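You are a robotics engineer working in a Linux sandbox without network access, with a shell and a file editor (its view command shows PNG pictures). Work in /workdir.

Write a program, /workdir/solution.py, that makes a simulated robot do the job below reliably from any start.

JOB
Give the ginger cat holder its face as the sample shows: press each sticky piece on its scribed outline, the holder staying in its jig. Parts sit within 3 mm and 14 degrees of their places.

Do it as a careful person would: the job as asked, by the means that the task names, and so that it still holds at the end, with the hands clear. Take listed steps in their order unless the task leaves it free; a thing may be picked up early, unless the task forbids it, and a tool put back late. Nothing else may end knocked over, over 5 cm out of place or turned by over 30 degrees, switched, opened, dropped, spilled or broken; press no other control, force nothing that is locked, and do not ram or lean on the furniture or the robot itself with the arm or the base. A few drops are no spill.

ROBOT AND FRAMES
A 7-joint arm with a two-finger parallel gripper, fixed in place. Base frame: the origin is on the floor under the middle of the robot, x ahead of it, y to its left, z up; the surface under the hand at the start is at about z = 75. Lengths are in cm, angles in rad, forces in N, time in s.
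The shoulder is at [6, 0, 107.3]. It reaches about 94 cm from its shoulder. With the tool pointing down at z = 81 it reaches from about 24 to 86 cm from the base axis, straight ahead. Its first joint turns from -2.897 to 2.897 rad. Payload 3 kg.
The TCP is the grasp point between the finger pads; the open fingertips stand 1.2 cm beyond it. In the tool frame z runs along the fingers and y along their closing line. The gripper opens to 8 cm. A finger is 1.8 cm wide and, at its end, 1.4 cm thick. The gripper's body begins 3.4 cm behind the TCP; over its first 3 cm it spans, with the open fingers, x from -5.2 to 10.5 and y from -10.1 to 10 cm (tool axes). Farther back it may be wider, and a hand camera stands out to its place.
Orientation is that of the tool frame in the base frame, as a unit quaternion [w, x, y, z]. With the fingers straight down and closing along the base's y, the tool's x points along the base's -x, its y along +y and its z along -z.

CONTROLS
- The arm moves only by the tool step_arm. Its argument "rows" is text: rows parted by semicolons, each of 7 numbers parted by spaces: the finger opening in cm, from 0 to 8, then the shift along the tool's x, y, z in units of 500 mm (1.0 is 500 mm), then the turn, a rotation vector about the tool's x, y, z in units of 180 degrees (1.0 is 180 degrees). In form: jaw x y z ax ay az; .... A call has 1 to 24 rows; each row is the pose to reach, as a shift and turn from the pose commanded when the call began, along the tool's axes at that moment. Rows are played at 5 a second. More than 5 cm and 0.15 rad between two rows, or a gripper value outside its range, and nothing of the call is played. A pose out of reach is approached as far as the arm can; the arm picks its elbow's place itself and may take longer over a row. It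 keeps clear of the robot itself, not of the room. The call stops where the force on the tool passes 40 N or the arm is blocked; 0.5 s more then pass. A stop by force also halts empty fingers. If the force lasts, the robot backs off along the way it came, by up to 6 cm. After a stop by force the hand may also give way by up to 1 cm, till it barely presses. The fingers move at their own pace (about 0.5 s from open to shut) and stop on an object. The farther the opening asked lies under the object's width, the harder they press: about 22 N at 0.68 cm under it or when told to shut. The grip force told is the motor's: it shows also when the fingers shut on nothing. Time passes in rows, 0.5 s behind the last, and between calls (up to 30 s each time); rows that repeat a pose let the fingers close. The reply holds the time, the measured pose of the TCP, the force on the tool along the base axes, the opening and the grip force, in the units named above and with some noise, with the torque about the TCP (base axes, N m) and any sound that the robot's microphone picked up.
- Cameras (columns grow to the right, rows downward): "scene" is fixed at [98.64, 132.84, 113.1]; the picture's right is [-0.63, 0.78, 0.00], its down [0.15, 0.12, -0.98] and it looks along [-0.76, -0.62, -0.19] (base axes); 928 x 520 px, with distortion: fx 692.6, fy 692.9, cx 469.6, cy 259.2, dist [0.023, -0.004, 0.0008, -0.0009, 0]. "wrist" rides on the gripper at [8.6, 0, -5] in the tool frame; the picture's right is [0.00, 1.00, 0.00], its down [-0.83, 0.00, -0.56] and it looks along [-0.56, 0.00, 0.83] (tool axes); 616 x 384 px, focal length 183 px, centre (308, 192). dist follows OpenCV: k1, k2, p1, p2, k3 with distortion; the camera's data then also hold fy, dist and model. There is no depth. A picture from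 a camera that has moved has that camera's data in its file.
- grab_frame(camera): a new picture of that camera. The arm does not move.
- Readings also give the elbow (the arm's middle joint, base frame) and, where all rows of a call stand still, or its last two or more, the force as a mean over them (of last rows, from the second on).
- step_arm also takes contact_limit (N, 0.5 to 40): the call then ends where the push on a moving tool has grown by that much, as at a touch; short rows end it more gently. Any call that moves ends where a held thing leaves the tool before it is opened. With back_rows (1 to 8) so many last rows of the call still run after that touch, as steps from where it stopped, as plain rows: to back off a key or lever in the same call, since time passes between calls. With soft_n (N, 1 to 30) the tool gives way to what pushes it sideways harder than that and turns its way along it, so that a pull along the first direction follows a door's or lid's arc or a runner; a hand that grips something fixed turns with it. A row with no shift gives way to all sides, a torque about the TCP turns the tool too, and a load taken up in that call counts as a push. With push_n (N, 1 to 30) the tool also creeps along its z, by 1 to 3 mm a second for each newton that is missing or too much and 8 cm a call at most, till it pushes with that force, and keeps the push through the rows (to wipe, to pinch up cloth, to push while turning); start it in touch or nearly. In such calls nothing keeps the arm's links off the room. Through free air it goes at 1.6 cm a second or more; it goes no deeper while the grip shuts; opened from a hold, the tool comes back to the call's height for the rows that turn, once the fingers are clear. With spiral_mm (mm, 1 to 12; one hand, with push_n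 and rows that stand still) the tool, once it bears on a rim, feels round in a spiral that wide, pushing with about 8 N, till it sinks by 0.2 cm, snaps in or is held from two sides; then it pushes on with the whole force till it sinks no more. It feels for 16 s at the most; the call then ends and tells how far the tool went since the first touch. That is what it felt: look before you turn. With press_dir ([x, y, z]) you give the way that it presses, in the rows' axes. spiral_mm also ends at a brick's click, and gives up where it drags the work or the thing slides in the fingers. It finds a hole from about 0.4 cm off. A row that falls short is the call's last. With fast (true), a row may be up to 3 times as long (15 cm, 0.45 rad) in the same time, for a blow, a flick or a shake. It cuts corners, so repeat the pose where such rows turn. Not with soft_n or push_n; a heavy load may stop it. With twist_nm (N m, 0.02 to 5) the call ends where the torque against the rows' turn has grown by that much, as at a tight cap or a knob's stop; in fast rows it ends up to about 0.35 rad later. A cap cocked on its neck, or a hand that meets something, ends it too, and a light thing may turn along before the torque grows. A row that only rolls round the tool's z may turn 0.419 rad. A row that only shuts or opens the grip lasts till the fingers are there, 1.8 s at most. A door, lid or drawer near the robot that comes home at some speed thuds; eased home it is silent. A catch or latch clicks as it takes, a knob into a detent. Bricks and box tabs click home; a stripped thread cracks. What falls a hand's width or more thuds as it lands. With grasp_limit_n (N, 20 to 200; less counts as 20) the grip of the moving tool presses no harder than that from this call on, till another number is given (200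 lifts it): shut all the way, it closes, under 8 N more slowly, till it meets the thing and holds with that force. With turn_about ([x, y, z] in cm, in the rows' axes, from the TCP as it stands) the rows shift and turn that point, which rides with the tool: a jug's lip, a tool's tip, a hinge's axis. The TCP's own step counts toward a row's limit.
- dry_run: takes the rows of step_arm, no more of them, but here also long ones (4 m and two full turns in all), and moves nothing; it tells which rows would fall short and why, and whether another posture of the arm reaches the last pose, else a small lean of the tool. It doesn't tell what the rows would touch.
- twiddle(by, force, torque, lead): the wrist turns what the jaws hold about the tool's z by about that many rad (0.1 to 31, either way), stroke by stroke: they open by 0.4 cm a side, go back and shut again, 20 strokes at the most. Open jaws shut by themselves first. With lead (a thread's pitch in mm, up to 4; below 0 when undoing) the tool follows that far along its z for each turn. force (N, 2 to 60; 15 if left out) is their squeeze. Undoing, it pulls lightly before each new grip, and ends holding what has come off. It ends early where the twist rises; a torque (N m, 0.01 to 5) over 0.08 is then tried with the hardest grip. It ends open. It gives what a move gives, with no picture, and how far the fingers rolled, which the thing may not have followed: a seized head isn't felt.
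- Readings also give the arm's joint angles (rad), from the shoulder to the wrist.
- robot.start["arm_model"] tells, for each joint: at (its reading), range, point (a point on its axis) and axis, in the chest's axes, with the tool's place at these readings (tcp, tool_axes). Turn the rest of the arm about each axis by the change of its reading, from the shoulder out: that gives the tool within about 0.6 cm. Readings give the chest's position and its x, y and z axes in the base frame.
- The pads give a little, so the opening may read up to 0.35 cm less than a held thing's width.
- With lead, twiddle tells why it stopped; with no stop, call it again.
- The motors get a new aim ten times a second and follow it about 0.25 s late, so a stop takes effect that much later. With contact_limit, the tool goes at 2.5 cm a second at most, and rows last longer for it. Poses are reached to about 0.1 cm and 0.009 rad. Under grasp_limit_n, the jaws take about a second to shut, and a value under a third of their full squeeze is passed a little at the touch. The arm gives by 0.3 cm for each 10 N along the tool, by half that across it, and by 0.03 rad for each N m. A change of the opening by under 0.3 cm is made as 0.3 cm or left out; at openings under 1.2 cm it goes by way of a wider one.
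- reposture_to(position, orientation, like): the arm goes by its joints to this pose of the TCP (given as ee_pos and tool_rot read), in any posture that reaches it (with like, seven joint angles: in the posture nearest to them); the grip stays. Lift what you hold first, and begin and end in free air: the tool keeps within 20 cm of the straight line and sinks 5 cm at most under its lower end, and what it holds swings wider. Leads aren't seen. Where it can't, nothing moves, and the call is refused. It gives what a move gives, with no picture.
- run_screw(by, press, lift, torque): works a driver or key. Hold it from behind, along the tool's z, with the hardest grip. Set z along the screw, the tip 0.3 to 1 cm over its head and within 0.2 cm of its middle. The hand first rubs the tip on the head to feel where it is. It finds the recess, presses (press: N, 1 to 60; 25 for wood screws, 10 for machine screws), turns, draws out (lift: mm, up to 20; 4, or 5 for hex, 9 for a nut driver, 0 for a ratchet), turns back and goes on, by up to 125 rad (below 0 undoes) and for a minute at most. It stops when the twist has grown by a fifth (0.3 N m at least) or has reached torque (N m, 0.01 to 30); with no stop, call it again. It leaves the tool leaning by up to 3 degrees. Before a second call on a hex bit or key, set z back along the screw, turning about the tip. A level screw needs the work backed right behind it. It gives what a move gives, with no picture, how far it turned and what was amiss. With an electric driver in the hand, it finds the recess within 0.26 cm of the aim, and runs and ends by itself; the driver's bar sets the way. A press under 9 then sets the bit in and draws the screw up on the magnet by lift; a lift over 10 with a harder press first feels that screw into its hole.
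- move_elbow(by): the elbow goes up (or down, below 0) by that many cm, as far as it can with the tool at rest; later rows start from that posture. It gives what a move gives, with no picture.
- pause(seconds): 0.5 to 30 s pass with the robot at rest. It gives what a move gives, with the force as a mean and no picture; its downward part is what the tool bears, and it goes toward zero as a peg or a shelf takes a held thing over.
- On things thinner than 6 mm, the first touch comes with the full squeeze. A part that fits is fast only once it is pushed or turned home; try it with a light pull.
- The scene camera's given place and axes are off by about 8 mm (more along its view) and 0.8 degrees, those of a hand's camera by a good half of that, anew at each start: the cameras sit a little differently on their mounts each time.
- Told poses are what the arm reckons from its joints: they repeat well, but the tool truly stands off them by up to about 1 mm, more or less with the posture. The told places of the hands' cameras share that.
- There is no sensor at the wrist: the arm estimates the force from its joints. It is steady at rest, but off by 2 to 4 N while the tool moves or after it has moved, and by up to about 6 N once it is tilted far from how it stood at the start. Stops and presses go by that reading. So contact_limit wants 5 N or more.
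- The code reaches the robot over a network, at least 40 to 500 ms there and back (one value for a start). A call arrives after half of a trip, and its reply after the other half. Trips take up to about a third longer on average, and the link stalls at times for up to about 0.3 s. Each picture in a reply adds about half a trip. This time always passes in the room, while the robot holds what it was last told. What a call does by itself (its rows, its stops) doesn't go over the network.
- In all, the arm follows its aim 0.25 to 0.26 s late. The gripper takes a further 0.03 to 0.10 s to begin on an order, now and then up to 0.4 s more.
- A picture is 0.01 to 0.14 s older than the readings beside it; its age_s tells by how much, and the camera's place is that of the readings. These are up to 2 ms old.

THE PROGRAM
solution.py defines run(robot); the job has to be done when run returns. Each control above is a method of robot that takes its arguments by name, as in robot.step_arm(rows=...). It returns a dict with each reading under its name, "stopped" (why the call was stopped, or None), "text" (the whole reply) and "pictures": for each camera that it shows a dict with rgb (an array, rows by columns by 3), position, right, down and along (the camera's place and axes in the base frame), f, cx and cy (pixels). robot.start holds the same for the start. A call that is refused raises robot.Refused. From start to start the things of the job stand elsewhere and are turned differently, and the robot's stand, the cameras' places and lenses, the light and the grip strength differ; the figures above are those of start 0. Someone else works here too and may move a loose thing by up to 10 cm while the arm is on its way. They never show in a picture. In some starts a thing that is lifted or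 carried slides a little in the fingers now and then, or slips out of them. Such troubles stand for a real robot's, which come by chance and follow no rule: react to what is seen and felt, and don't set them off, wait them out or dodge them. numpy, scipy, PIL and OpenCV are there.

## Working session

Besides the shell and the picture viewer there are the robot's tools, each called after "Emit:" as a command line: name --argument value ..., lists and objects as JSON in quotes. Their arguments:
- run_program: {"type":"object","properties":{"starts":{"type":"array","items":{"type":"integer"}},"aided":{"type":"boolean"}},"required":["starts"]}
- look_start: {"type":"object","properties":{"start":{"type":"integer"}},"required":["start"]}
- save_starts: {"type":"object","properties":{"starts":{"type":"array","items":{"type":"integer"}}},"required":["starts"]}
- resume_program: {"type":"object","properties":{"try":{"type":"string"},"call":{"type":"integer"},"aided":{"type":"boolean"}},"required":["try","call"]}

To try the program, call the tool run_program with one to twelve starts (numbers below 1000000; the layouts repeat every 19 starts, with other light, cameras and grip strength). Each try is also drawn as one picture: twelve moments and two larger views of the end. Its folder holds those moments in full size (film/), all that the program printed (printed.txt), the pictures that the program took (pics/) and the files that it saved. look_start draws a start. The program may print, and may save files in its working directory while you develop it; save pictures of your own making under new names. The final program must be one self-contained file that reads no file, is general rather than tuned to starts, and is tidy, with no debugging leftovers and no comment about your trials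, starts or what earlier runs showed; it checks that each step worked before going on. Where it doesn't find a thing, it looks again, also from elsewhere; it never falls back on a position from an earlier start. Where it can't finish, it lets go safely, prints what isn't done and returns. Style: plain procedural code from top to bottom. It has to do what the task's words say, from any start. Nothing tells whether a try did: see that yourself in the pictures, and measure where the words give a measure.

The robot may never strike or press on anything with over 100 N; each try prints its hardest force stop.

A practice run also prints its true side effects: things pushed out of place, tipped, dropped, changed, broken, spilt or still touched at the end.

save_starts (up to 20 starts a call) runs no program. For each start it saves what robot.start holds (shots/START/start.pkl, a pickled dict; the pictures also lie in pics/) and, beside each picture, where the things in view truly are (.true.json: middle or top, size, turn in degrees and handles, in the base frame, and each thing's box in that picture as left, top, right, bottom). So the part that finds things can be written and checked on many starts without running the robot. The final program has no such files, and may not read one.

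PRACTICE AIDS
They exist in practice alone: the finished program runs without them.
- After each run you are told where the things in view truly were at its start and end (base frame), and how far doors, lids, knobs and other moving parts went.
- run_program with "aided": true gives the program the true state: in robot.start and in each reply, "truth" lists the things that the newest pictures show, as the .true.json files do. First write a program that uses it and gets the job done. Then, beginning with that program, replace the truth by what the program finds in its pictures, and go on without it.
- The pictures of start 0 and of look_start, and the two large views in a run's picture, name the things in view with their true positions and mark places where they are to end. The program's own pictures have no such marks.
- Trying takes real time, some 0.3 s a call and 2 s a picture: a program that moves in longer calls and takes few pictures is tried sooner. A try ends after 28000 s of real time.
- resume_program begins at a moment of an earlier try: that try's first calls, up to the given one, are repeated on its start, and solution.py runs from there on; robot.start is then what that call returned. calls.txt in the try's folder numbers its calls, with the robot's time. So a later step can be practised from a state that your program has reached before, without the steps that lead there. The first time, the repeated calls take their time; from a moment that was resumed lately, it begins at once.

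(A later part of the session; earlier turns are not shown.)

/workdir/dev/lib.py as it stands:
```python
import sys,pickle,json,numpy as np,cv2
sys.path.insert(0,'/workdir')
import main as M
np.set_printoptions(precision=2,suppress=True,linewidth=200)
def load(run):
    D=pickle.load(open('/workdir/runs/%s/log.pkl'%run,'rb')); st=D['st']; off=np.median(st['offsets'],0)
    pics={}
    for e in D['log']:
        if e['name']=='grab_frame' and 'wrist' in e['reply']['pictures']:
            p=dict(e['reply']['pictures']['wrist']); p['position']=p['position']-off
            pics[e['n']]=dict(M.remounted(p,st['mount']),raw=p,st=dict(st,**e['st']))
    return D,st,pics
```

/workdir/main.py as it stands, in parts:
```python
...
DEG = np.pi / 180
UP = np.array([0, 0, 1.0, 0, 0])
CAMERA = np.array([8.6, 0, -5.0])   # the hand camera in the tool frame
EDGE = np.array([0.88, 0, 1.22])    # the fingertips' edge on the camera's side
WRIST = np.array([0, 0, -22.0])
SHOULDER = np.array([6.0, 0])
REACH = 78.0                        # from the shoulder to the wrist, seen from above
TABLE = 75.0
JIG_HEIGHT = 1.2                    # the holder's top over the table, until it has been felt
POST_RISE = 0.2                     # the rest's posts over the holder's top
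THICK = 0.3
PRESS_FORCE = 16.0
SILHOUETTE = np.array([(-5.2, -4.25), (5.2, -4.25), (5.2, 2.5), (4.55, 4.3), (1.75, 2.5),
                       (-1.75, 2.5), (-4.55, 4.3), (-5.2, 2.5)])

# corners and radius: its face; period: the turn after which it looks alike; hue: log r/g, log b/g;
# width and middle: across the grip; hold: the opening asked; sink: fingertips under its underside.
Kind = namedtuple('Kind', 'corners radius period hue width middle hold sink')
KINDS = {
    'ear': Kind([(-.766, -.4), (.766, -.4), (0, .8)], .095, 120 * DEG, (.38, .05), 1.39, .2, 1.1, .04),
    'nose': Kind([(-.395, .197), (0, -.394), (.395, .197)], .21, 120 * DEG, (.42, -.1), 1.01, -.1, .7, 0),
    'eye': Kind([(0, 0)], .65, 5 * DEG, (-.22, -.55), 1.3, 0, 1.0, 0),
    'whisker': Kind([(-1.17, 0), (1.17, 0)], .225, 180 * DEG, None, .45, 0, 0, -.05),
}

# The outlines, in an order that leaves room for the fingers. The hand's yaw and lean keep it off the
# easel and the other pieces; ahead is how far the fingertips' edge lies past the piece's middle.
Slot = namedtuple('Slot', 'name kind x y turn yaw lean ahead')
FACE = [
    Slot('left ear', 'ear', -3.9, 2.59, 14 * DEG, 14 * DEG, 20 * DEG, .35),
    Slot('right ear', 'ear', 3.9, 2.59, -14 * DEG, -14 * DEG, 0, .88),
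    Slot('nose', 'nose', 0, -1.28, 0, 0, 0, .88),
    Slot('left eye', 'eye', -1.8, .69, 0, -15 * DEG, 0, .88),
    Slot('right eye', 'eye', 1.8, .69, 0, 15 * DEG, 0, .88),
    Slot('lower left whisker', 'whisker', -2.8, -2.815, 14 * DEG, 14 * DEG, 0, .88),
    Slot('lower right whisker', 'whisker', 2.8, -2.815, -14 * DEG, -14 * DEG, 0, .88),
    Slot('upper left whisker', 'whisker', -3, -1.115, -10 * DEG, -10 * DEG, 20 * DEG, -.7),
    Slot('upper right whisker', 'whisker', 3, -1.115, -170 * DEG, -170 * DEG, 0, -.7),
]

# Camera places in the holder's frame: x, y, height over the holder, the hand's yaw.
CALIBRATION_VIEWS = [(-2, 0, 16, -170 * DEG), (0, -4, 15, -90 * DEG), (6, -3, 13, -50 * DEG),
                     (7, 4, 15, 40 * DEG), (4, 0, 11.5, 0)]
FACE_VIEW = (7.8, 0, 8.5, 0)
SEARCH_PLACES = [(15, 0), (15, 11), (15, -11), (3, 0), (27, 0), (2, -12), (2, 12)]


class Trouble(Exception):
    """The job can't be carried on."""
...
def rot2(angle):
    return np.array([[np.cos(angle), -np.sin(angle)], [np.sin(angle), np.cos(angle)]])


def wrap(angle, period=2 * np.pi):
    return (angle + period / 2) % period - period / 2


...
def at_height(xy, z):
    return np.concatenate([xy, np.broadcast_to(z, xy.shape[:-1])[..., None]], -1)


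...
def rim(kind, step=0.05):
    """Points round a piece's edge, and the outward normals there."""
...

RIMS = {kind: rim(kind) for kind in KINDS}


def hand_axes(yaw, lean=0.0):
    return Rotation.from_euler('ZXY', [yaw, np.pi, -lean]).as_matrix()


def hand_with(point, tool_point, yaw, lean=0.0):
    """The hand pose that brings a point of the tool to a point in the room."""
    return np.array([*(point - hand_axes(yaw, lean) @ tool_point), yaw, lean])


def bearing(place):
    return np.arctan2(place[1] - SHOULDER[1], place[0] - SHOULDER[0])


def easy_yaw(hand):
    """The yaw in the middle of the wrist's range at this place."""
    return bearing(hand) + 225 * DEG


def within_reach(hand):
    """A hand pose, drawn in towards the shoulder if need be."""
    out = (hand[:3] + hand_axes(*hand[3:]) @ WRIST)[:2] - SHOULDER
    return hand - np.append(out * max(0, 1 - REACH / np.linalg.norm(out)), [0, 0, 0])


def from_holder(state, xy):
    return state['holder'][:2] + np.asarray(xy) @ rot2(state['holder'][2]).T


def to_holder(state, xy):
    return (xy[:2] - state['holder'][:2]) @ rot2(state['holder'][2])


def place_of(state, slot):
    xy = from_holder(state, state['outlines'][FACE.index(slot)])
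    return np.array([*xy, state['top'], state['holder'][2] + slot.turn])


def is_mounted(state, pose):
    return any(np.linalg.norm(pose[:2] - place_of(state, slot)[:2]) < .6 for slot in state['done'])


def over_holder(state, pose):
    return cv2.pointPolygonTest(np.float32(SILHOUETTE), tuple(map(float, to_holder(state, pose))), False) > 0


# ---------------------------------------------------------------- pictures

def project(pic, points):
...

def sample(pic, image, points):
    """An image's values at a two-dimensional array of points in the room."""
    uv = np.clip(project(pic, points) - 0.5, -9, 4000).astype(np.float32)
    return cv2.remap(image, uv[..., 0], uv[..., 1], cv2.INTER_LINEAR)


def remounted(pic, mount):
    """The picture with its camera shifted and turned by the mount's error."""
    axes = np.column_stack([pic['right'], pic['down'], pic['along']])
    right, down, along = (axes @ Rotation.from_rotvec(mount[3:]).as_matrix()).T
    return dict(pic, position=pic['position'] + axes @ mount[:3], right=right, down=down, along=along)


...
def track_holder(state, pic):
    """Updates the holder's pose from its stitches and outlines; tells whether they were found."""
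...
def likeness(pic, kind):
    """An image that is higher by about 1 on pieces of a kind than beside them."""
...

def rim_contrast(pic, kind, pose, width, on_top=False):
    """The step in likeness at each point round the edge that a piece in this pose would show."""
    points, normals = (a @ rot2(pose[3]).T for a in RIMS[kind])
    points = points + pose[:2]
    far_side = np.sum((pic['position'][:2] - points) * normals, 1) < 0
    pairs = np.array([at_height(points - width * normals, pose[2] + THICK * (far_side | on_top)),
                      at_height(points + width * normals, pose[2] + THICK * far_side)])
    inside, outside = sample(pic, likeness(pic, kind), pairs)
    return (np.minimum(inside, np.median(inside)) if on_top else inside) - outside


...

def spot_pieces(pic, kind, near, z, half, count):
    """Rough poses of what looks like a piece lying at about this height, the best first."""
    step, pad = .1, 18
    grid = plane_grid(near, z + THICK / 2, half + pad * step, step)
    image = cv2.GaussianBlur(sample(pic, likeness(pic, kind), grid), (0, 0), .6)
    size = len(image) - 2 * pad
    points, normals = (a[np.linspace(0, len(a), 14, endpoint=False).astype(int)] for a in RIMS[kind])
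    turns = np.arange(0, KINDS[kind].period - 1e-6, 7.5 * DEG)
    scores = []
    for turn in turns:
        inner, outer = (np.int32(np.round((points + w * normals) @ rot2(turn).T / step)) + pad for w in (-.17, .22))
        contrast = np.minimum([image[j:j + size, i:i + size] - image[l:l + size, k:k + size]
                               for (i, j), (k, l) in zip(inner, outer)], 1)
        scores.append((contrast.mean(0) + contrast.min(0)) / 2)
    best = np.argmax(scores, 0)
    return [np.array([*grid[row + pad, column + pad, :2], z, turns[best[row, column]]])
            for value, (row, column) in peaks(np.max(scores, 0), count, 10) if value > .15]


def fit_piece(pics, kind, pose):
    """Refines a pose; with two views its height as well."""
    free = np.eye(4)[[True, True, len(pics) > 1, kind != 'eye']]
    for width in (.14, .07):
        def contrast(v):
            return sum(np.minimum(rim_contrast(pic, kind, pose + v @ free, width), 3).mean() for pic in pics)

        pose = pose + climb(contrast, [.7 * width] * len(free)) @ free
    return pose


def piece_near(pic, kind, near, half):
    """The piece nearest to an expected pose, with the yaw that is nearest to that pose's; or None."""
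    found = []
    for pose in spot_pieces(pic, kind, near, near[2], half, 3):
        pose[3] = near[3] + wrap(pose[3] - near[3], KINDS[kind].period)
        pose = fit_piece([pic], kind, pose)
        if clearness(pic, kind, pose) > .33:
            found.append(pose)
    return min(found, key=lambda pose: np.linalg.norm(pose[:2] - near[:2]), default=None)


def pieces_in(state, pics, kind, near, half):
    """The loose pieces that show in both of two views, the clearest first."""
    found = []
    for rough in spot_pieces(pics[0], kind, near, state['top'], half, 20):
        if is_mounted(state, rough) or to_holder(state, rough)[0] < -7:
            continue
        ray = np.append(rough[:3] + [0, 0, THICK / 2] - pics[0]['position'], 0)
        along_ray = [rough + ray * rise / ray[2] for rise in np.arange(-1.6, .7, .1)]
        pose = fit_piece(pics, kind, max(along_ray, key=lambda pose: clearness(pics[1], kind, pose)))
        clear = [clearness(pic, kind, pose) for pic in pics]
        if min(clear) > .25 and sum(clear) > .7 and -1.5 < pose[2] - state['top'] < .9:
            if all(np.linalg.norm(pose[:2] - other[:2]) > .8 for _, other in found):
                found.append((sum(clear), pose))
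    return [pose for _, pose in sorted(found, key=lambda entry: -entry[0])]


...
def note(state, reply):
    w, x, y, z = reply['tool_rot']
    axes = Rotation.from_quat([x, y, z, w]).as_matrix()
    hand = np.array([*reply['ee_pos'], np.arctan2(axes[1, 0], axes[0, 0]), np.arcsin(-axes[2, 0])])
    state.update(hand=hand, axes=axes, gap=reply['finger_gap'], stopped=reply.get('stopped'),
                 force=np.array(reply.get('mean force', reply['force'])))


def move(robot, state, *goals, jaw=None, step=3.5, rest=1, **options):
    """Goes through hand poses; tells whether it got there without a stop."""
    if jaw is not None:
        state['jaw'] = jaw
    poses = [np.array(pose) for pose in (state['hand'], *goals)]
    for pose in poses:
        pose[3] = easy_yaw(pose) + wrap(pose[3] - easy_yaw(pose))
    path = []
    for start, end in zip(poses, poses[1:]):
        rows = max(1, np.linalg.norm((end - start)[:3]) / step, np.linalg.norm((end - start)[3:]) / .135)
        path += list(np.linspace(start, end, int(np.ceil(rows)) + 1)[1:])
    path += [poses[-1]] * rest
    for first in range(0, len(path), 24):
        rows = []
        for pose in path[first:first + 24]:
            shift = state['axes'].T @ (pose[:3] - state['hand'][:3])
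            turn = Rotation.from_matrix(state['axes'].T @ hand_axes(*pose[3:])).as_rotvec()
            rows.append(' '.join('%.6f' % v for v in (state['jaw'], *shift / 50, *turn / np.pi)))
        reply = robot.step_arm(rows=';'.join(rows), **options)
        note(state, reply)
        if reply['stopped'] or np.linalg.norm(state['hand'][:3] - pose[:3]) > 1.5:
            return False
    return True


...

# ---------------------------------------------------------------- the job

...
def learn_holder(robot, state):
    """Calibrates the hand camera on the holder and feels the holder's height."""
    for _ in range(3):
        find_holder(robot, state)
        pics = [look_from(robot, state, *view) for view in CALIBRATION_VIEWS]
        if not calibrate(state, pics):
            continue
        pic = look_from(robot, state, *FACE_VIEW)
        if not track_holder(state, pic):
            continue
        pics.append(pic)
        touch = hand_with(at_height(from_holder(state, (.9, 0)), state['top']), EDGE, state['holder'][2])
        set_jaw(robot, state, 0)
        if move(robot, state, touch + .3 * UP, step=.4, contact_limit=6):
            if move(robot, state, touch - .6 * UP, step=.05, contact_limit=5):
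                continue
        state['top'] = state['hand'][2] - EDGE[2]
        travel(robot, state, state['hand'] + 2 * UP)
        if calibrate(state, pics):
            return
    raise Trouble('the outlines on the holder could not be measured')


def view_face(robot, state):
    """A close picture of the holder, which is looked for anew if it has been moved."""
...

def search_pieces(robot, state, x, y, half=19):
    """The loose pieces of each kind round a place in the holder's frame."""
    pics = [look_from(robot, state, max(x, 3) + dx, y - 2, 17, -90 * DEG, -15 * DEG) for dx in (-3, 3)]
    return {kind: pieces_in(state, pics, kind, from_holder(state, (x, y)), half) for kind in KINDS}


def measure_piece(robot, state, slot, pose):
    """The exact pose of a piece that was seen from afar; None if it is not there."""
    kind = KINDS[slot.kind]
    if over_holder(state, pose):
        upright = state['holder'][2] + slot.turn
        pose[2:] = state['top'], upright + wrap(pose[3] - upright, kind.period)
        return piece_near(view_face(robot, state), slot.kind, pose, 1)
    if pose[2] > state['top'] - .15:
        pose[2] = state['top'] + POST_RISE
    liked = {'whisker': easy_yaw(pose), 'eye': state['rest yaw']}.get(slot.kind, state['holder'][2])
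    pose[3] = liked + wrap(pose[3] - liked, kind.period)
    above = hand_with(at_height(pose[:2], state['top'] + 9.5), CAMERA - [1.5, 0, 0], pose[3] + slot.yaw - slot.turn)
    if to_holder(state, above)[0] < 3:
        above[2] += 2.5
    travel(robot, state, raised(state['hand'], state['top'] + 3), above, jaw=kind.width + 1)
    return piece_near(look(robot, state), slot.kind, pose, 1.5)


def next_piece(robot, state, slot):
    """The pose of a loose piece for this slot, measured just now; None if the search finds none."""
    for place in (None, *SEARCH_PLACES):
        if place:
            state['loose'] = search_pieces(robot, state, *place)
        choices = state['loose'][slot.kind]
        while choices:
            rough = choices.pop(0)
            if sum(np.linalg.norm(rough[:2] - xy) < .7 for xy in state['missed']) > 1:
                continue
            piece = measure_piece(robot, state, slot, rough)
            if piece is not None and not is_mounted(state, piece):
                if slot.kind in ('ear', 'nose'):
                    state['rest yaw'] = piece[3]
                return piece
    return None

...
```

View /tmp/a.png

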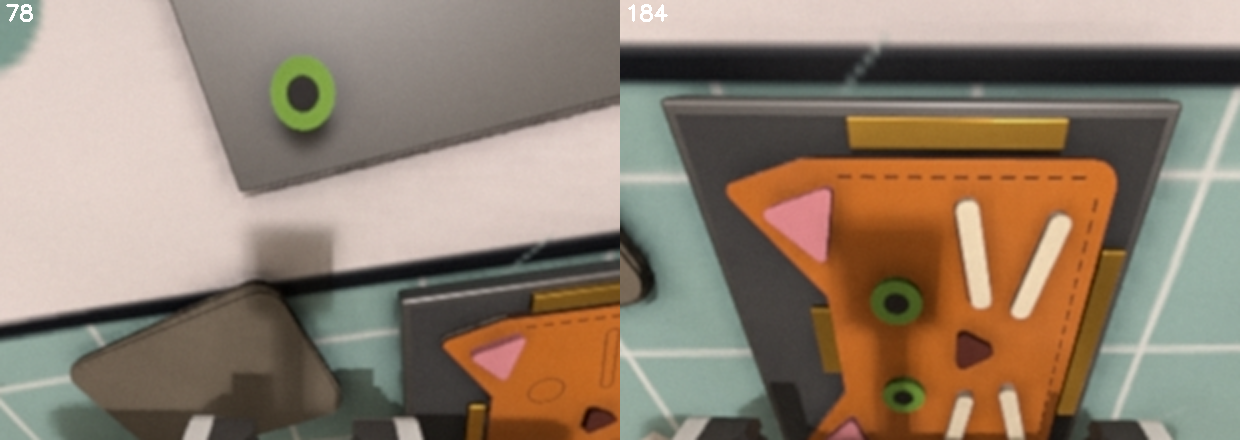

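```bash
cd /workdir; python - <<'EOF'
s=open('main.py').read()
def rep(a,b):
    global s
    assert s.count(a)==1,(s.count(a),a)
    s=s.replace(a,b)
def between(a,b,new):
    global s
    i=s.index(a); j=s.index(b,i) if b else len(s)
    s=s[:i]+new+s[j:]

rep("""WRIST = np.array([0, 0, -22.0])
""","""FINGER = np.array([0.88, 1.4])      # half a finger's width, and its thickness
BODY = np.array([(-5.2, -1.8, -4.4), (-5.2, 1.8, -4.4)] + [(x, y, -3.4) for x in (7, 10.5) for y in (-2, 2)]
                + [(x, y, -3.4) for x in (-2.9, 2.9) for y in (-10.1, -6, 6, 10.1)])
WRIST = np.array([0, 0, -22.0])
WRIST_RANGE = 152 * DEG
""")
rep("""                       (-1.75, 2.5), (-4.55, 4.3), (-5.2, 2.5)])
""","""                       (-1.75, 2.5), (-4.55, 4.3), (-5.2, 2.5)])
JIG = np.array([(-6.2, -5.3), (6.2, -5.3), (6.2, 5.5), (-6.2, 5.5)])
""")
between("# corners and radius:","# Camera places",'''# corners and radius: its face; period: the turn after which it looks alike; hue: log r/g, log b/g;
# squeeze and slack: the opening under its width that holds it, and over its width that frees it;
# sink: how far the fingertips go below it when it stands on a post.
Kind = namedtuple('Kind', 'corners radius period hue squeeze slack sink')
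KINDS = {
    'ear': Kind([(-.766, -.4), (.766, -.4), (0, .8)], .095, 120 * DEG, (.38, .05), .3, .35, .04),
    'nose': Kind([(-.395, .197), (0, -.394), (.395, .197)], .21, 120 * DEG, (.42, -.1), .3, .35, 0),
    'eye': Kind([(0, 0)], .65, 5 * DEG, (-.22, -.55), .3, .35, 0),
    'whisker': Kind([(-1.17, 0), (1.17, 0)], .225, 180 * DEG, None, .45, .24, -.05),
}

# twist: the hand's yaw less the piece's; ahead: how far the fingertips' edge lies past the piece's
# middle; sink: how far it lies below the piece's underside.
Grip = namedtuple('Grip', 'twist lean ahead sink', defaults=(0, 0, .88, 0))

# The outlines, from the far side to the near one. The grips keep the hand off the easel and the other
# pieces; spot is where the piece is pressed, from its middle.
Slot = namedtuple('Slot', 'name kind x y turn grip spot', defaults=(Grip(), (0, 0)))
FACE = [
    Slot('left ear', 'ear', -3.9, 2.59, 14 * DEG, Grip(lean=20 * DEG, ahead=.35)),
    Slot('left eye', 'eye', -1.8, .69, 0, Grip(twist=-15 * DEG)),
    Slot('lower left whisker', 'whisker', -2.8, -2.815, 14 * DEG),
    Slot('upper left whisker', 'whisker', -3, -1.115, -10 * DEG, Grip(lean=20 * DEG, ahead=-.85), (0, .2)),
    Slot('nose', 'nose', 0, -1.28, 0),
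    Slot('right ear', 'ear', 3.9, 2.59, -14 * DEG),
    Slot('right eye', 'eye', 1.8, .69, 0, Grip(twist=15 * DEG)),
    Slot('lower right whisker', 'whisker', 2.8, -2.815, -14 * DEG),
    Slot('upper right whisker', 'whisker', 3, -1.115, -170 * DEG, Grip(ahead=-.85), (-.7, -.25)),
]

''')
rep("""                     (7, 4, 15, 40 * DEG), (4, 0, 11.5, 0)]
FACE_VIEW = (7.8, 0, 8.5, 0)
""","""                     (7, 4, 15, 40 * DEG), (4, 0, 11.5, 0)]
CLOSE_VIEW = (7.8, 0, 8.5, 0)
FACE_VIEW = (0, -2.5, 13, -90 * DEG)
""")
rep("""RIMS = {kind: rim(kind) for kind in KINDS}
""",'''RIMS = {kind: rim(kind) for kind in KINDS}


def rim_at(kind, pose):
    points, normals = (a @ rot2(pose[3]).T for a in RIMS[kind])
    return points + pose[:2], normals


def turned_towards(pose, yaw, period):
    """The pose that looks the same and whose yaw is nearest to a given one."""
    return np.append(pose[:3], yaw + wrap(pose[3] - yaw, period))
''')
rep("""    return (xy[:2] - state['holder'][:2]) @ rot2(state['holder'][2])
""","""    return (xy[..., :2] - state['holder'][:2]) @ rot2(state['holder'][2])
""")
between("def is_mounted","def over_holder",'''def offset_from(state, slot, piece):
    """How far a piece lies off its outline, in the holder's frame: x, y and turn."""
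    miss = piece - place_of(state, slot)
    return np.append(miss[:2] @ rot2(state['holder'][2]), wrap(miss[3]))


def within(offset, distance, degrees):
    return np.linalg.norm(offset[:2]) < distance and abs(offset[2]) < degrees * DEG


def is_mounted(state, kind, pose):
    return any(np.linalg.norm(pose[:2] - place_of(state, slot)[:2]) < .6 for slot in state['done']
               if (slot.kind == 'whisker') == (kind == 'whisker'))


''')
rep("""# ---------------------------------------------------------------- pictures
""",'''def on_post(state, pose):
    return pose[2] > state['top'] - .25 and not over_holder(state, pose)


def hits_easel(state, hand):
    points = hand[:3] + BODY @ hand_axes(*hand[3:]).T
    x, y = to_holder(state, points).T
    return np.any((x < -7.8) & (y < 4.5) & (points[:, 2] - state['top'] < np.minimum(1.36 * y + 6.6, 9)))


# ---------------------------------------------------------------- pictures
''')
between("def sample(pic","def remounted",'''def at_pixels(image, uv):
    uv = np.clip(uv - 0.5, -9, 4000).astype(np.float32)
    return cv2.remap(image, uv[..., 0], uv[..., 1], cv2.INTER_LINEAR)


def sample(pic, image, points):
    """An image's values at a two-dimensional array of points in the room."""
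    return at_pixels(image, project(pic, points))


''')
between("def rim_contrast","def spot_pieces",'''def far_side(pic, points, normals):
    """Where a piece shows its upper edge against the ground; elsewhere it shows its lower one."""
    return np.sum((pic['position'][:2] - points) * normals, 1) < 0


def clearness(pic, kind, pose):
    """How well the weakest parts of a piece's edge show, from about 0 to 1."""
    points, normals = rim_at(kind, pose)
    pairs = np.array([at_height(points - .2 * normals, pose[2] + THICK),
                      at_height(points + .2 * normals, pose[2] + THICK * far_side(pic, points, normals))])
    inside, outside = sample(pic, likeness(pic, kind), pairs)
    contrast = np.minimum(np.minimum(inside, np.median(inside)) - outside, 1)
    return np.sort(uniform_filter1d(contrast, 5, mode='wrap'))[:len(contrast) // 16].mean()


''')
between("def fit_piece","def piece_near",'''def trace_edge(pic, kind, pose):
    """A piece's edge as seen round a pose: its heights, its pixels and its weighted normals."""
    points, normals = rim_at(kind, pose)
    heights = THICK * far_side(pic, points, normals)
    uv, beside = (project(pic, at_height(points + w * normals @ rot2(np.pi / 2), pose[2] + heights)) for w in (0, .01))
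    outward = (beside - uv) @ rot2(np.pi / 2) / np.linalg.norm(beside - uv, axis=1, keepdims=True)
    steps = np.linspace(-3, 4, 15)
    profiles = at_pixels(likeness(pic, kind), uv[:, None] + outward[:, None] * steps[:, None])
    fall = np.maximum(-np.diff(profiles, axis=1), 0) ** 2
    strength = fall.sum(1, keepdims=True) + 1e-6
    offsets = fall @ (steps[1:] + steps[:-1])[:, None] / 2 / strength
    return heights, uv + outward * offsets, outward, np.minimum(np.sqrt(strength[:, 0] / np.median(strength)), 1)


def fit_piece(pics, kind, pose):
    """Refines a pose on the edge that shows, which blur may swell; with two views its height as well."""
    free = np.eye(4)[[True, True, len(pics) > 1, kind != 'eye']]
    for _ in range(4):
        edges = [trace_edge(pic, kind, pose) for pic in pics]

        def misses(v):
            moved, rows = pose + v[1:] @ free, [v[1:]]
            for pic, (heights, seen, outward, weights) in zip(pics, edges):
                shown = project(pic, at_height(rim_at(kind, moved)[0], moved[2] + heights))
                rows.append(weights * (np.sum((shown - seen) * outward, 1) + v[0]))
            return np.concatenate(rows)

        step = least_squares(misses, np.zeros(len(free) + 1), loss='soft_l1', f_scale=.4, max_nfev=12).x
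        pose = pose + np.clip(step[1:], -.4, .4) @ free
    return pose


''')
rep("""        pose[3] = near[3] + wrap(pose[3] - near[3], KINDS[kind].period)
        pose = fit_piece([pic], kind, pose)
""","""        pose = fit_piece([pic], kind, turned_towards(pose, near[3], KINDS[kind].period))
""")
rep("""        if is_mounted(state, rough) or to_holder(state, rough)[0] < -7:
            continue
""","""        if to_holder(state, rough)[0] < -7:
            continue
""")
rep("""            if all(np.linalg.norm(pose[:2] - other[:2]) > .8 for _, other in found):
                found.append((sum(clear), pose))
    return [pose for _, pose in sorted(found, key=lambda entry: -entry[0])]
""",'''            if not is_mounted(state, kind, pose) and not is_among(pose, [other for _, other in found]):
                found.append((sum(clear), pose))
    return [pose for _, pose in sorted(found, key=lambda entry: -entry[0])]


# ---------------------------------------------------------------- choosing a grip

def across(kind, twist):
    """A piece's width between the fingers, and where the middle of that width lies."""
    spread = RIMS[kind][0] @ rot2(twist)[:, 1]
    return np.ptp(spread), (spread.max() + spread.min()) / 2


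def grip_pose(kind, piece, grip):
    yaw = piece[3] + grip.twist
    xy = piece[:2] + rot2(yaw) @ [grip.ahead, across(kind, grip.twist)[1]]
    return hand_with(at_height(xy, piece[2] - grip.sink), EDGE, yaw, grip.lean)


def grips_for(kind):
    """The grips that close square on a side of the piece."""
    corners = np.array(KINDS[kind].corners) @ [1, 1j]
    twists = np.arange(0, 180, 15) * DEG if kind == 'eye' else np.angle(corners - np.roll(corners, 1))
    ways = [(0, .88), (0, .4), (0, 1.35), (20 * DEG, .35)]
    if kind == 'whisker':
        twists, ways = [0], ways + [(0, -.4), (0, 2.15), (0, -.85), (0, 2.6), (20 * DEG, -.85), (0, -1.05)]
    return [Grip(twist + half, *way) for way in ways for twist in twists for half in (0, np.pi)]


def obstacles(state, piece):
    """Points along the upper edges of what stands round a piece."""
    things = [(slot.kind, place_of(state, slot), THICK) for slot in state['done']]
    things += [(kind, pose, THICK) for kind in KINDS for pose in state['loose'][kind] if not is_among(pose, [piece])]
    things += [(kind, pose, 0) for kind in KINDS for pose in state['posts'][kind]]
    edges = [at_height(rim_at(kind, pose)[0], pose[2] + height) for kind, pose, height in things]
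    for corners, z in ((SILHOUETTE, state['top']), (JIG, state['top'] - .4)):
        edges.append(at_height(from_holder(state, np.vstack(np.linspace(corners, np.roll(corners, 1, 0), 60))), z))
    return np.vstack(edges)


def opening_for(state, kind, piece, grip):
    return across(kind, grip.twist)[0] + (1 if on_post(state, piece) else .5 if over_holder(state, piece) else .8)


def room_for(state, points, kind, piece, grip, opening):
    """How far the fingers stay from all obstacles in this grip; far below 0 if the hand can't get there."""
    hand = grip_pose(kind, piece, grip)
    if abs(wrap(hand[3] - easy_yaw(hand))) > WRIST_RANGE or hits_easel(state, hand):
        return -9
    if (within_reach(hand) != hand).any() or grip.lean and piece[2] < state['top'] - .3:
        return -9
    x, y, z = ((points[points[:, 2] > piece[2] + .15] - hand[:3]) @ hand_axes(*hand[3:])).T
    depth = EDGE[2] - z
    apart = np.max([abs(x) - FINGER[0], abs(y) - opening / 2 - FINGER[1], -3 * depth], 0)
    return np.min(apart - .2 * np.maximum(depth - THICK, 0), initial=1)


def plan_transfer(state, slot, piece):
    """A grip, and the turn from the slot's pose at which to lay the piece; or else a free post to park it on."""
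    kind, points = slot.kind, obstacles(state, piece)
    flips = (0, np.pi) if kind == 'whisker' else (0,)
    targets = [(flip, None) for flip in flips]
    if not on_post(state, piece):
        targets += [(flip, post) for flip in flips for post in state['posts'][kind][-2:]]
    own = [slot.grip._replace(twist=slot.grip.twist + flip) for flip in flips]
    plans = []
    for grip in own + grips_for(kind):
        room = room_for(state, points, kind, piece, grip, opening_for(state, kind, piece, grip))
        yaw = piece[3] + grip.twist
        failures = sum(is_among(piece, [at]) and abs(wrap(at[3] - yaw)) < .5 and abs(ahead - grip.ahead) < .3
                       for at, ahead in state['failed'])
        for flip, post in targets:
            target = (place_of(state, slot) if post is None else post) + [0, 0, 0, flip]
            slack = across(kind, grip.twist)[0] + KINDS[kind].slack
            score = min(room, room_for(state, points, kind, target, grip, slack), .2) - .5 * failures
            if post is None:
                score += .3 if grip is own[flips.index(flip)] else .08
            score -= .02 * abs(grip.ahead - FINGER[0]) + .05 * grip.lean + .001 * abs(wrap(yaw - easy_yaw(piece)))
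            plans.append((score, grip, flip, post))
    score, *plan = max(plans, key=lambda plan: plan[0])
    return plan if score > -5 else None
''')
rep("""def is_mounted(state""",'''def is_among(pose, others):
    return any(np.linalg.norm(pose[:2] - other[:2]) < .7 for other in others)


def is_mounted(state''')
rep("""    return any(np.linalg.norm(pose[:2] - place_of(state, slot)[:2]) < .6 for slot in state['done']
               if (slot.kind == 'whisker') == (kind == 'whisker'))
""","""    alike = [slot for slot in state['done'] if (slot.kind == 'whisker') == (kind == 'whisker')]
    return is_among(pose, [place_of(state, slot) for slot in alike])
""")

between("def move(robot","# ---------------------------------------------------------------- the job",'''def path_through(poses, step):
    """Evenly spaced hand poses from the first of some to the last, within the wrist's range."""
    poses = [np.array([*pose[:3], easy_yaw(pose) + wrap(pose[3] - easy_yaw(pose)), pose[4]]) for pose in poses]
    path = []
    for start, end in zip(poses, poses[1:]):
        rows = max(1, np.linalg.norm((end - start)[:3]) / step, np.linalg.norm((end - start)[3:]) / .135)
        path += list(np.linspace(start, end, int(np.ceil(rows)) + 1)[1:])
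    return path or poses


def move(robot, state, *goals, jaw=None, step=3.5, rest=1, **options):
    """Goes through hand poses; tells whether it got there without a stop."""
    if jaw is not None:
        state['jaw'] = jaw
    path = path_through([state['hand'], *goals], step)
    path += [path[-1]] * rest
    for first in range(0, len(path), 24):
        rows = []
        for pose in path[first:first + 24]:
            shift = state['axes'].T @ (pose[:3] - state['hand'][:3])
            turn = Rotation.from_matrix(state['axes'].T @ hand_axes(*pose[3:])).as_rotvec()
            rows.append(' '.join('%.6f' % v for v in (state['jaw'], *shift / 50, *turn / np.pi)))
        reply = robot.step_arm(rows=';'.join(rows), **options)
        note(state, reply)
        if reply['stopped'] or np.linalg.norm(state['hand'][:3] - pose[:3]) > 1.5:
            return False
    return True


def settle(robot, state, goal, step):
    """Goes down to a pose, feeling its way, and takes out what the arm falls short; False at a touch."""
    for _ in range(3):
        if not move(robot, state, goal, step=step, contact_limit=6):
            return False
        if np.abs(state['hand'] - goal)[:3].max() < .05:
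            break
    return True


def raised(hand, z):
    return np.array([hand[0], hand[1], max(hand[2], z), hand[3], hand[4]])


def route(state, goal, height):
    """Up, across and down: the fingertips cross this high over the holder, or higher to clear the easel."""
    for z in state['top'] + EDGE[2] + height + np.arange(0, 12, 2):
        way = [raised(state['hand'], z), raised(goal, z)]
        if not any(hits_easel(state, hand) for hand in path_through(way, 1)):
            break
    stops = [state['hand'], *way, goal]
    return [pose for last, pose in zip(stops, stops[1:-1]) if np.abs(pose - last).max() > .05 < abs(pose - goal).max()] + [goal]


def travel(robot, state, goal, height, **options):
    """A move through free air, as far as the arm reaches."""
    move(robot, state, *route(state, goal, height), **options)
    if state['stopped']:
        raise Trouble('the arm was stopped on its way')


def set_jaw(robot, state, opening):
    move(robot, state, jaw=opening, rest=2)


def holding(state):
    return state['jaw'] + .1 < state['gap'] < 2


def look(robot, state):
    """A picture of the hand camera, placed in the frame of the arm's readings."""
    pic = dict(robot.grab_frame(camera='wrist')['pictures']['wrist'])
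    state['offsets'].append(pic['position'] - state['hand'][:3] - state['axes'] @ CAMERA)
    pic['position'] = pic['position'] - np.median(state['offsets'], 0)
    return dict(remounted(pic, state['mount']), raw=pic)


def look_from(robot, state, x, y, height, yaw, lean=0.0):
    """Looks from a place in the holder's frame, with the empty fingers out of the way."""
    camera = at_height(from_holder(state, (x, y)), state['top'] + height)
    travel(robot, state, within_reach(hand_with(camera, CAMERA, state['holder'][2] + yaw, lean)), 5.3, jaw=8)
    return look(robot, state)


''')
rep("""        pic = look_from(robot, state, *FACE_VIEW)
        if not track_holder(state, pic):
            continue
""","""        pic = look_from(robot, state, *CLOSE_VIEW)
        if not track_holder(state, pic):
            continue
""")
rep("""        travel(robot, state, state['hand'] + 2 * UP)
""","""        move(robot, state, state['hand'] + 2 * UP)
""")
between("def search_pieces",None,'''def search_pieces(robot, state, x, y, half=19):
    """Looks round a place in the holder's frame. What has not been seen before is to be taken first."""
    pics = [look_from(robot, state, max(x, 3) + dx, y - 2, 17, -90 * DEG, -15 * DEG) for dx in (-3, 3)]
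    for kind in KINDS:
        found = pieces_in(state, pics, kind, from_holder(state, (x, y)), half)
        found.sort(key=lambda pose: is_among(pose, state['seen'][kind]))
        state['loose'][kind] = found + [pose for pose in state['loose'][kind] if not is_among(pose, found)]
        state['seen'][kind] += found


def measure_piece(robot, state, slot, pose):
    """The exact pose of a piece that was seen from afar; None if it is not there."""
    period = KINDS[slot.kind].period
    if over_holder(state, pose):
        pose = turned_towards(np.array([*pose[:2], state['top'], pose[3]]), state['holder'][2] + slot.turn, period)
        return piece_near(view_face(robot, state), slot.kind, pose, 1)
    liked = {'whisker': easy_yaw(pose), 'eye': state['rest yaw']}.get(slot.kind, state['holder'][2])
    pose = turned_towards(pose, liked, period)
    if on_post(state, pose):
        pose[2] = state['top'] + POST_RISE
    above = hand_with(at_height(pose[:2], state['top'] + 9.5), CAMERA - [1.5, 0, 0], pose[3] + slot.grip.twist)
    while hits_easel(state, above):
        above[2] += 1
    travel(robot, state, within_reach(above), 1.8, jaw=across(slot.kind, 0)[0] + 1)
    return piece_near(look(robot, state), slot.kind, pose, 1.5)


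def next_piece(robot, state, slot):
    """The pose of a loose piece for this slot, measured just now; None if the search finds none."""
    for place in (None, *SEARCH_PLACES):
        if place:
            search_pieces(robot, state, *place)
        while state['loose'][slot.kind]:
            rough = state['loose'][slot.kind].pop(0)
            if sum(is_among(rough, [at]) for at, _ in state['failed']) > 3:
                continue
            piece = measure_piece(robot, state, slot, rough)
            if piece is not None and not is_mounted(state, slot.kind, piece):
                if slot.kind in ('ear', 'nose') and on_post(state, piece):
                    state['rest yaw'] = piece[3]
                return piece
    return None


def put_back(robot, state):
    """Lets go of what is held, where it was taken."""
    if move(robot, state, *route(state, state['taken at'] + .5 * UP, 1.5), step=2.5):
        move(robot, state, state['taken at'], step=.15, contact_limit=5)
    set_jaw(robot, state, state['gap'] + .4)
    move(robot, state, raised(state['hand'], state['top'] + 3), step=.6)


def comes_free(robot, state):
    """Twists a piece loose from the holder and lifts it a little; tells whether the holder stayed behind."""
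    hand, before = state['hand'], state['holder']
    twist = np.array([0, 0, 0, 5 * DEG, 0])
    move(robot, state, hand + twist + .03 * UP, hand - twist + .1 * UP, hand + twist + .25 * UP, hand + .7 * UP, step=.2)
    if track_holder(state, look(robot, state)) and within(state['holder'] - before, .35, 3):
        return True
    state['holder'] = before
    return False


def pick(robot, state, kind, piece, grip):
    """Grips a piece. Gives the grip as it came out, or None."""
    width, opening = across(kind, grip.twist)[0], opening_for(state, kind, piece, grip)
    posted = on_post(state, piece)
    goal = grip_pose(kind, piece, grip._replace(sink=KINDS[kind].sink + .06 * (grip.lean > 0) if posted else 0))
    ready = goal + (max(piece[2], state['top']) + 1 - piece[2]) * UP
    travel(robot, state, ready, 2.5, jaw=opening, step=2.5)
    if posted:
        arrived = settle(robot, state, goal, .35)
    else:
        arrived = settle(robot, state, goal + .45 * UP, .35)
        arrived = arrived and not move(robot, state, goal - .7 * UP, step=.06, contact_limit=5)
        if not over_holder(state, piece):
            piece = piece + [0, 0, state['hand'][2] - goal[2], 0]
    edge = state['hand'][:3] + state['axes'] @ EDGE
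    if arrived and edge[2] < piece[2] + .16:
        set_jaw(robot, state, max(width - KINDS[kind].squeeze, 0))
        state['taken at'] = state['hand']
        if holding(state) and abs(state['gap'] - width + .05) < .17:
            if posted or not over_holder(state, piece) or comes_free(robot, state):
                edge = state['taken at'][:3] + hand_axes(*state['taken at'][3:]) @ EDGE
                return grip._replace(ahead=((edge[:2] - piece[:2]) @ rot2(goal[3]))[0], sink=piece[2] - edge[2])
            put_back(robot, state)
            return None
        set_jaw(robot, state, opening)
    move(robot, state, raised(state['hand'], ready[2] + .5), step=1)
    return None


def lay(robot, state, slot, grip, flip, post):
    """Carries the held piece to its outline or to a post and lets it go; tells whether it got that far."""
    def goal():
        target = place_of(state, slot) if post is None else post
        return grip_pose(slot.kind, target + [0, 0, 0, flip], grip._replace(sink=min(grip.sink, 0) - .06))

    near = np.linalg.norm((goal() - state['hand'])[:2]) < 1 and abs(wrap((goal() - state['hand'])[3])) < .5
    up, *way = route(state, goal() + .55 * UP, .6 if near else 1.6)
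    start = state['hand']
    if move(robot, state, up, step=1, rest=0) and way:
        move(robot, state, *way, step=2.5)
    back = (start - state['hand'])[:2]
    state['let go at'] = state['hand'][:2] + back * min(1, 3 / (np.linalg.norm(back) + .01))
    if not holding(state):
        return False
    if state['stopped'] or post is None and not track_holder(state, look(robot, state)):
        put_back(robot, state)
        state['let go at'] = state['hand'][:2]
        view_face(robot, state)
        return False
    if np.linalg.norm((goal() - state['hand'])[:2]) > .15:
        move(robot, state, goal() + .5 * UP, step=.5)
    settle(robot, state, goal(), .15)
    state['let go at'] = state['hand'][:2]
    set_jaw(robot, state, across(slot.kind, grip.twist)[0] + KINDS[slot.kind].slack)
    move(robot, state, state['hand'] + .4 * UP, state['hand'] + 1.6 * UP, step=.4)
    return True


def piece_on_slot(robot, state, slot):
    """The pose of the piece on or close by a slot, or None; unless it plainly sits well, as seen from above."""
    pic = look(robot, state)
    piece = piece_near(pic, slot.kind, place_of(state, slot), .9) if track_holder(state, pic) else None
    if piece is None or not within(offset_from(state, slot, piece), .16, 6):
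        pic = view_face(robot, state)
        piece = piece_near(pic, slot.kind, place_of(state, slot), .9)
    return piece


def press(robot, state, slot, piece):
    """Presses a piece on with the shut fingertips; tells whether the force was reached."""
    yaw, lean = state['holder'][2] + slot.turn + slot.grip.twist, slot.grip.lean
    spot = at_height(piece[:2] + rot2(yaw) @ slot.spot, state['top'] + THICK)
    touch = hand_with(spot, EDGE if lean else EDGE * [0, 0, 1], yaw, lean)
    if np.linalg.norm((touch - state['hand'])[:3]) > 3:
        travel(robot, state, touch + 1.3 * UP, 2.5)
    move(robot, state, raised(touch, state['hand'][2]), touch + .5 * UP, jaw=0, step=.6, rest=2)
    idle = state['force']
    move(robot, state, touch + .1 * UP, step=.2, rest=0)
    push = SPRING * PRESS_FORCE * (UP + SKEW * np.append(rot2(bearing(touch))[:, 0], [0, 0, 0]))
    move(robot, state, touch, touch - push, step=.15, rest=7)
    force = (state['force'] - idle)[2]
    move(robot, state, state['hand'] + push, state['hand'] + push + 2.1 * UP, step=.5)
    return force > .6 * PRESS_FORCE


def mount_piece(robot, state, slot, piece):
    """Brings a piece onto a slot, sets it right if need be and presses it. Gives its offset, or None."""
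    for attempt in range(8):
        if piece is None:
            piece = next_piece(robot, state, slot)
            if piece is None:
                return None
        if within(offset_from(state, slot, piece), .2 if attempt < 4 else .25, 8):
            pressed = press(robot, state, slot, piece)
            piece = piece_on_slot(robot, state, slot)
            if pressed and piece is not None and within(offset_from(state, slot, piece), .25, 10):
                return offset_from(state, slot, piece)
            continue
        plan = plan_transfer(state, slot, piece)
        grip = plan and pick(robot, state, slot.kind, piece, plan[0])
        if not grip:
            tried = plan[0] if plan else slot.grip
            state['failed'].append((piece + [0, 0, 0, tried.twist], tried.ahead))
            state['loose'][slot.kind].insert(0, piece)
            piece = None
            continue
        _, flip, post = plan
        if on_post(state, piece):
            state['posts'][slot.kind].append(piece)
        laid = lay(robot, state, slot, grip, flip, post)
        piece = piece_on_slot(robot, state, slot) if laid and post is None else None
        if laid and post is not None:
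            state['posts'][slot.kind] = [other for other in state['posts'][slot.kind] if other is not post]
            state['loose'][slot.kind].insert(0, post)
        elif piece is None:
            search_pieces(robot, state, *to_holder(state, state['let go at']), 9)
    return None


def make_face(robot, state):
    """Mounts what is missing, then checks the whole face; goes round again for what is off or has shifted."""
    found = {}
    for _ in range(3):
        for slot in FACE:
            if slot not in state['done']:
                offset = mount_piece(robot, state, slot, found.get(slot))
                if offset is not None:
                    state['done'][slot] = offset
        pic = view_face(robot, state)
        found = {slot: piece_near(pic, slot.kind, place_of(state, slot), .9) for slot in FACE}
        for slot, pressed_at in list(state['done'].items()):
            offset = np.full(3, np.inf) if found[slot] is None else offset_from(state, slot, found[slot])
            if not within(offset, .27, 12) or not within(offset - pressed_at, .2, 5):
                del state['done'][slot]
        if len(state['done']) == len(FACE):
            return


def run(robot):
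    state = {'jaw': 8.0, 'top': TABLE + JIG_HEIGHT, 'mount': np.zeros(6), 'offsets': [], 'failed': [], 'done': {}}
    state.update({name: {kind: [] for kind in KINDS} for name in ('loose', 'seen', 'posts')})
    note(state, robot.start)
    try:
        learn_holder(robot, state)
        state['rest yaw'] = state['holder'][2]
        make_face(robot, state)
    except (Trouble, robot.Refused) as trouble:
        print('Stopped:', trouble)
    if holding(state) and 'taken at' in state:
        put_back(robot, state)
    move(robot, state, raised(state['hand'], state['top'] + 18), step=2)
    missing = [slot.name for slot in FACE if slot not in state['done']]
    print('Not done: ' + ', '.join(missing) if missing else 'All nine pieces are pressed on their outlines.')
''')
rep("""PRESS_FORCE = 16.0
""","""PRESS_FORCE = 16.0
SPRING = 0.057                      # how far the arm gives for each newton of a press
SKEW = 0.3                          # how far it then gives outwards, for each cm upwards
""")
open('main.py','w').write(s)
EOF
python -c "import main"; wc -l main.py; cat dev/t9.py | head -40
```

```text
907 main.py
from lib import *
import time
for run in sys.argv[1:]:
    D,st,P=load(run); ks=sorted(P)
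    pairs=[(a,b) for a,b in zip(ks,ks[1:]) if abs(P[a]['st']['hand'][4]+.26)<.03 and abs(P[b]['st']['hand'][4]+.26)<.03 and b==a+2]
    for a,b in pairs:
        pics=[P[a],P[b]]; s=pics[0]['st']; z=st['top']; print(run,a)
        for kind in ['whisker']:
            out=[]; t=time.time()
            for i,rough in enumerate(M.spot_pieces(pics[0], kind, M.from_holder(s,(15,0)), z, 19, 24)):
                ray = np.append(rough[:3] + [0, 0, .15] - pics[0]['position'], 0)
                along_ray = [rough + ray * rise / ray[2] for rise in np.arange(-1.6, .7, .1)]
                pose = M.fit_piece(pics, kind, max(along_ray, key=lambda pose: M.clearness(pics[1], kind, pose)))
                c1=[M.clearness(p,kind,pose) for p in pics]
                col=M.sample(pics[1],pics[1]['rgb'],M.at_height((np.linspace(-1,1,9)[:,None]*[1,0]@M.rot2(pose[3]).T+pose[:2])[None],pose[2]+.3))[0].mean(0)
                if min(c1)>.15: out.append('%d(%.1f %.1f %.1f | %.2f %.2f | %d %.2f %.2f)'%(i,*M.to_holder(s,pose),pose[2],*c1,col[1],np.log(col[0]/col[1]),np.log(col[2]/col[1])))
            print('  ',' '.join(out),'%.1fs'%(time.time()-t))
```

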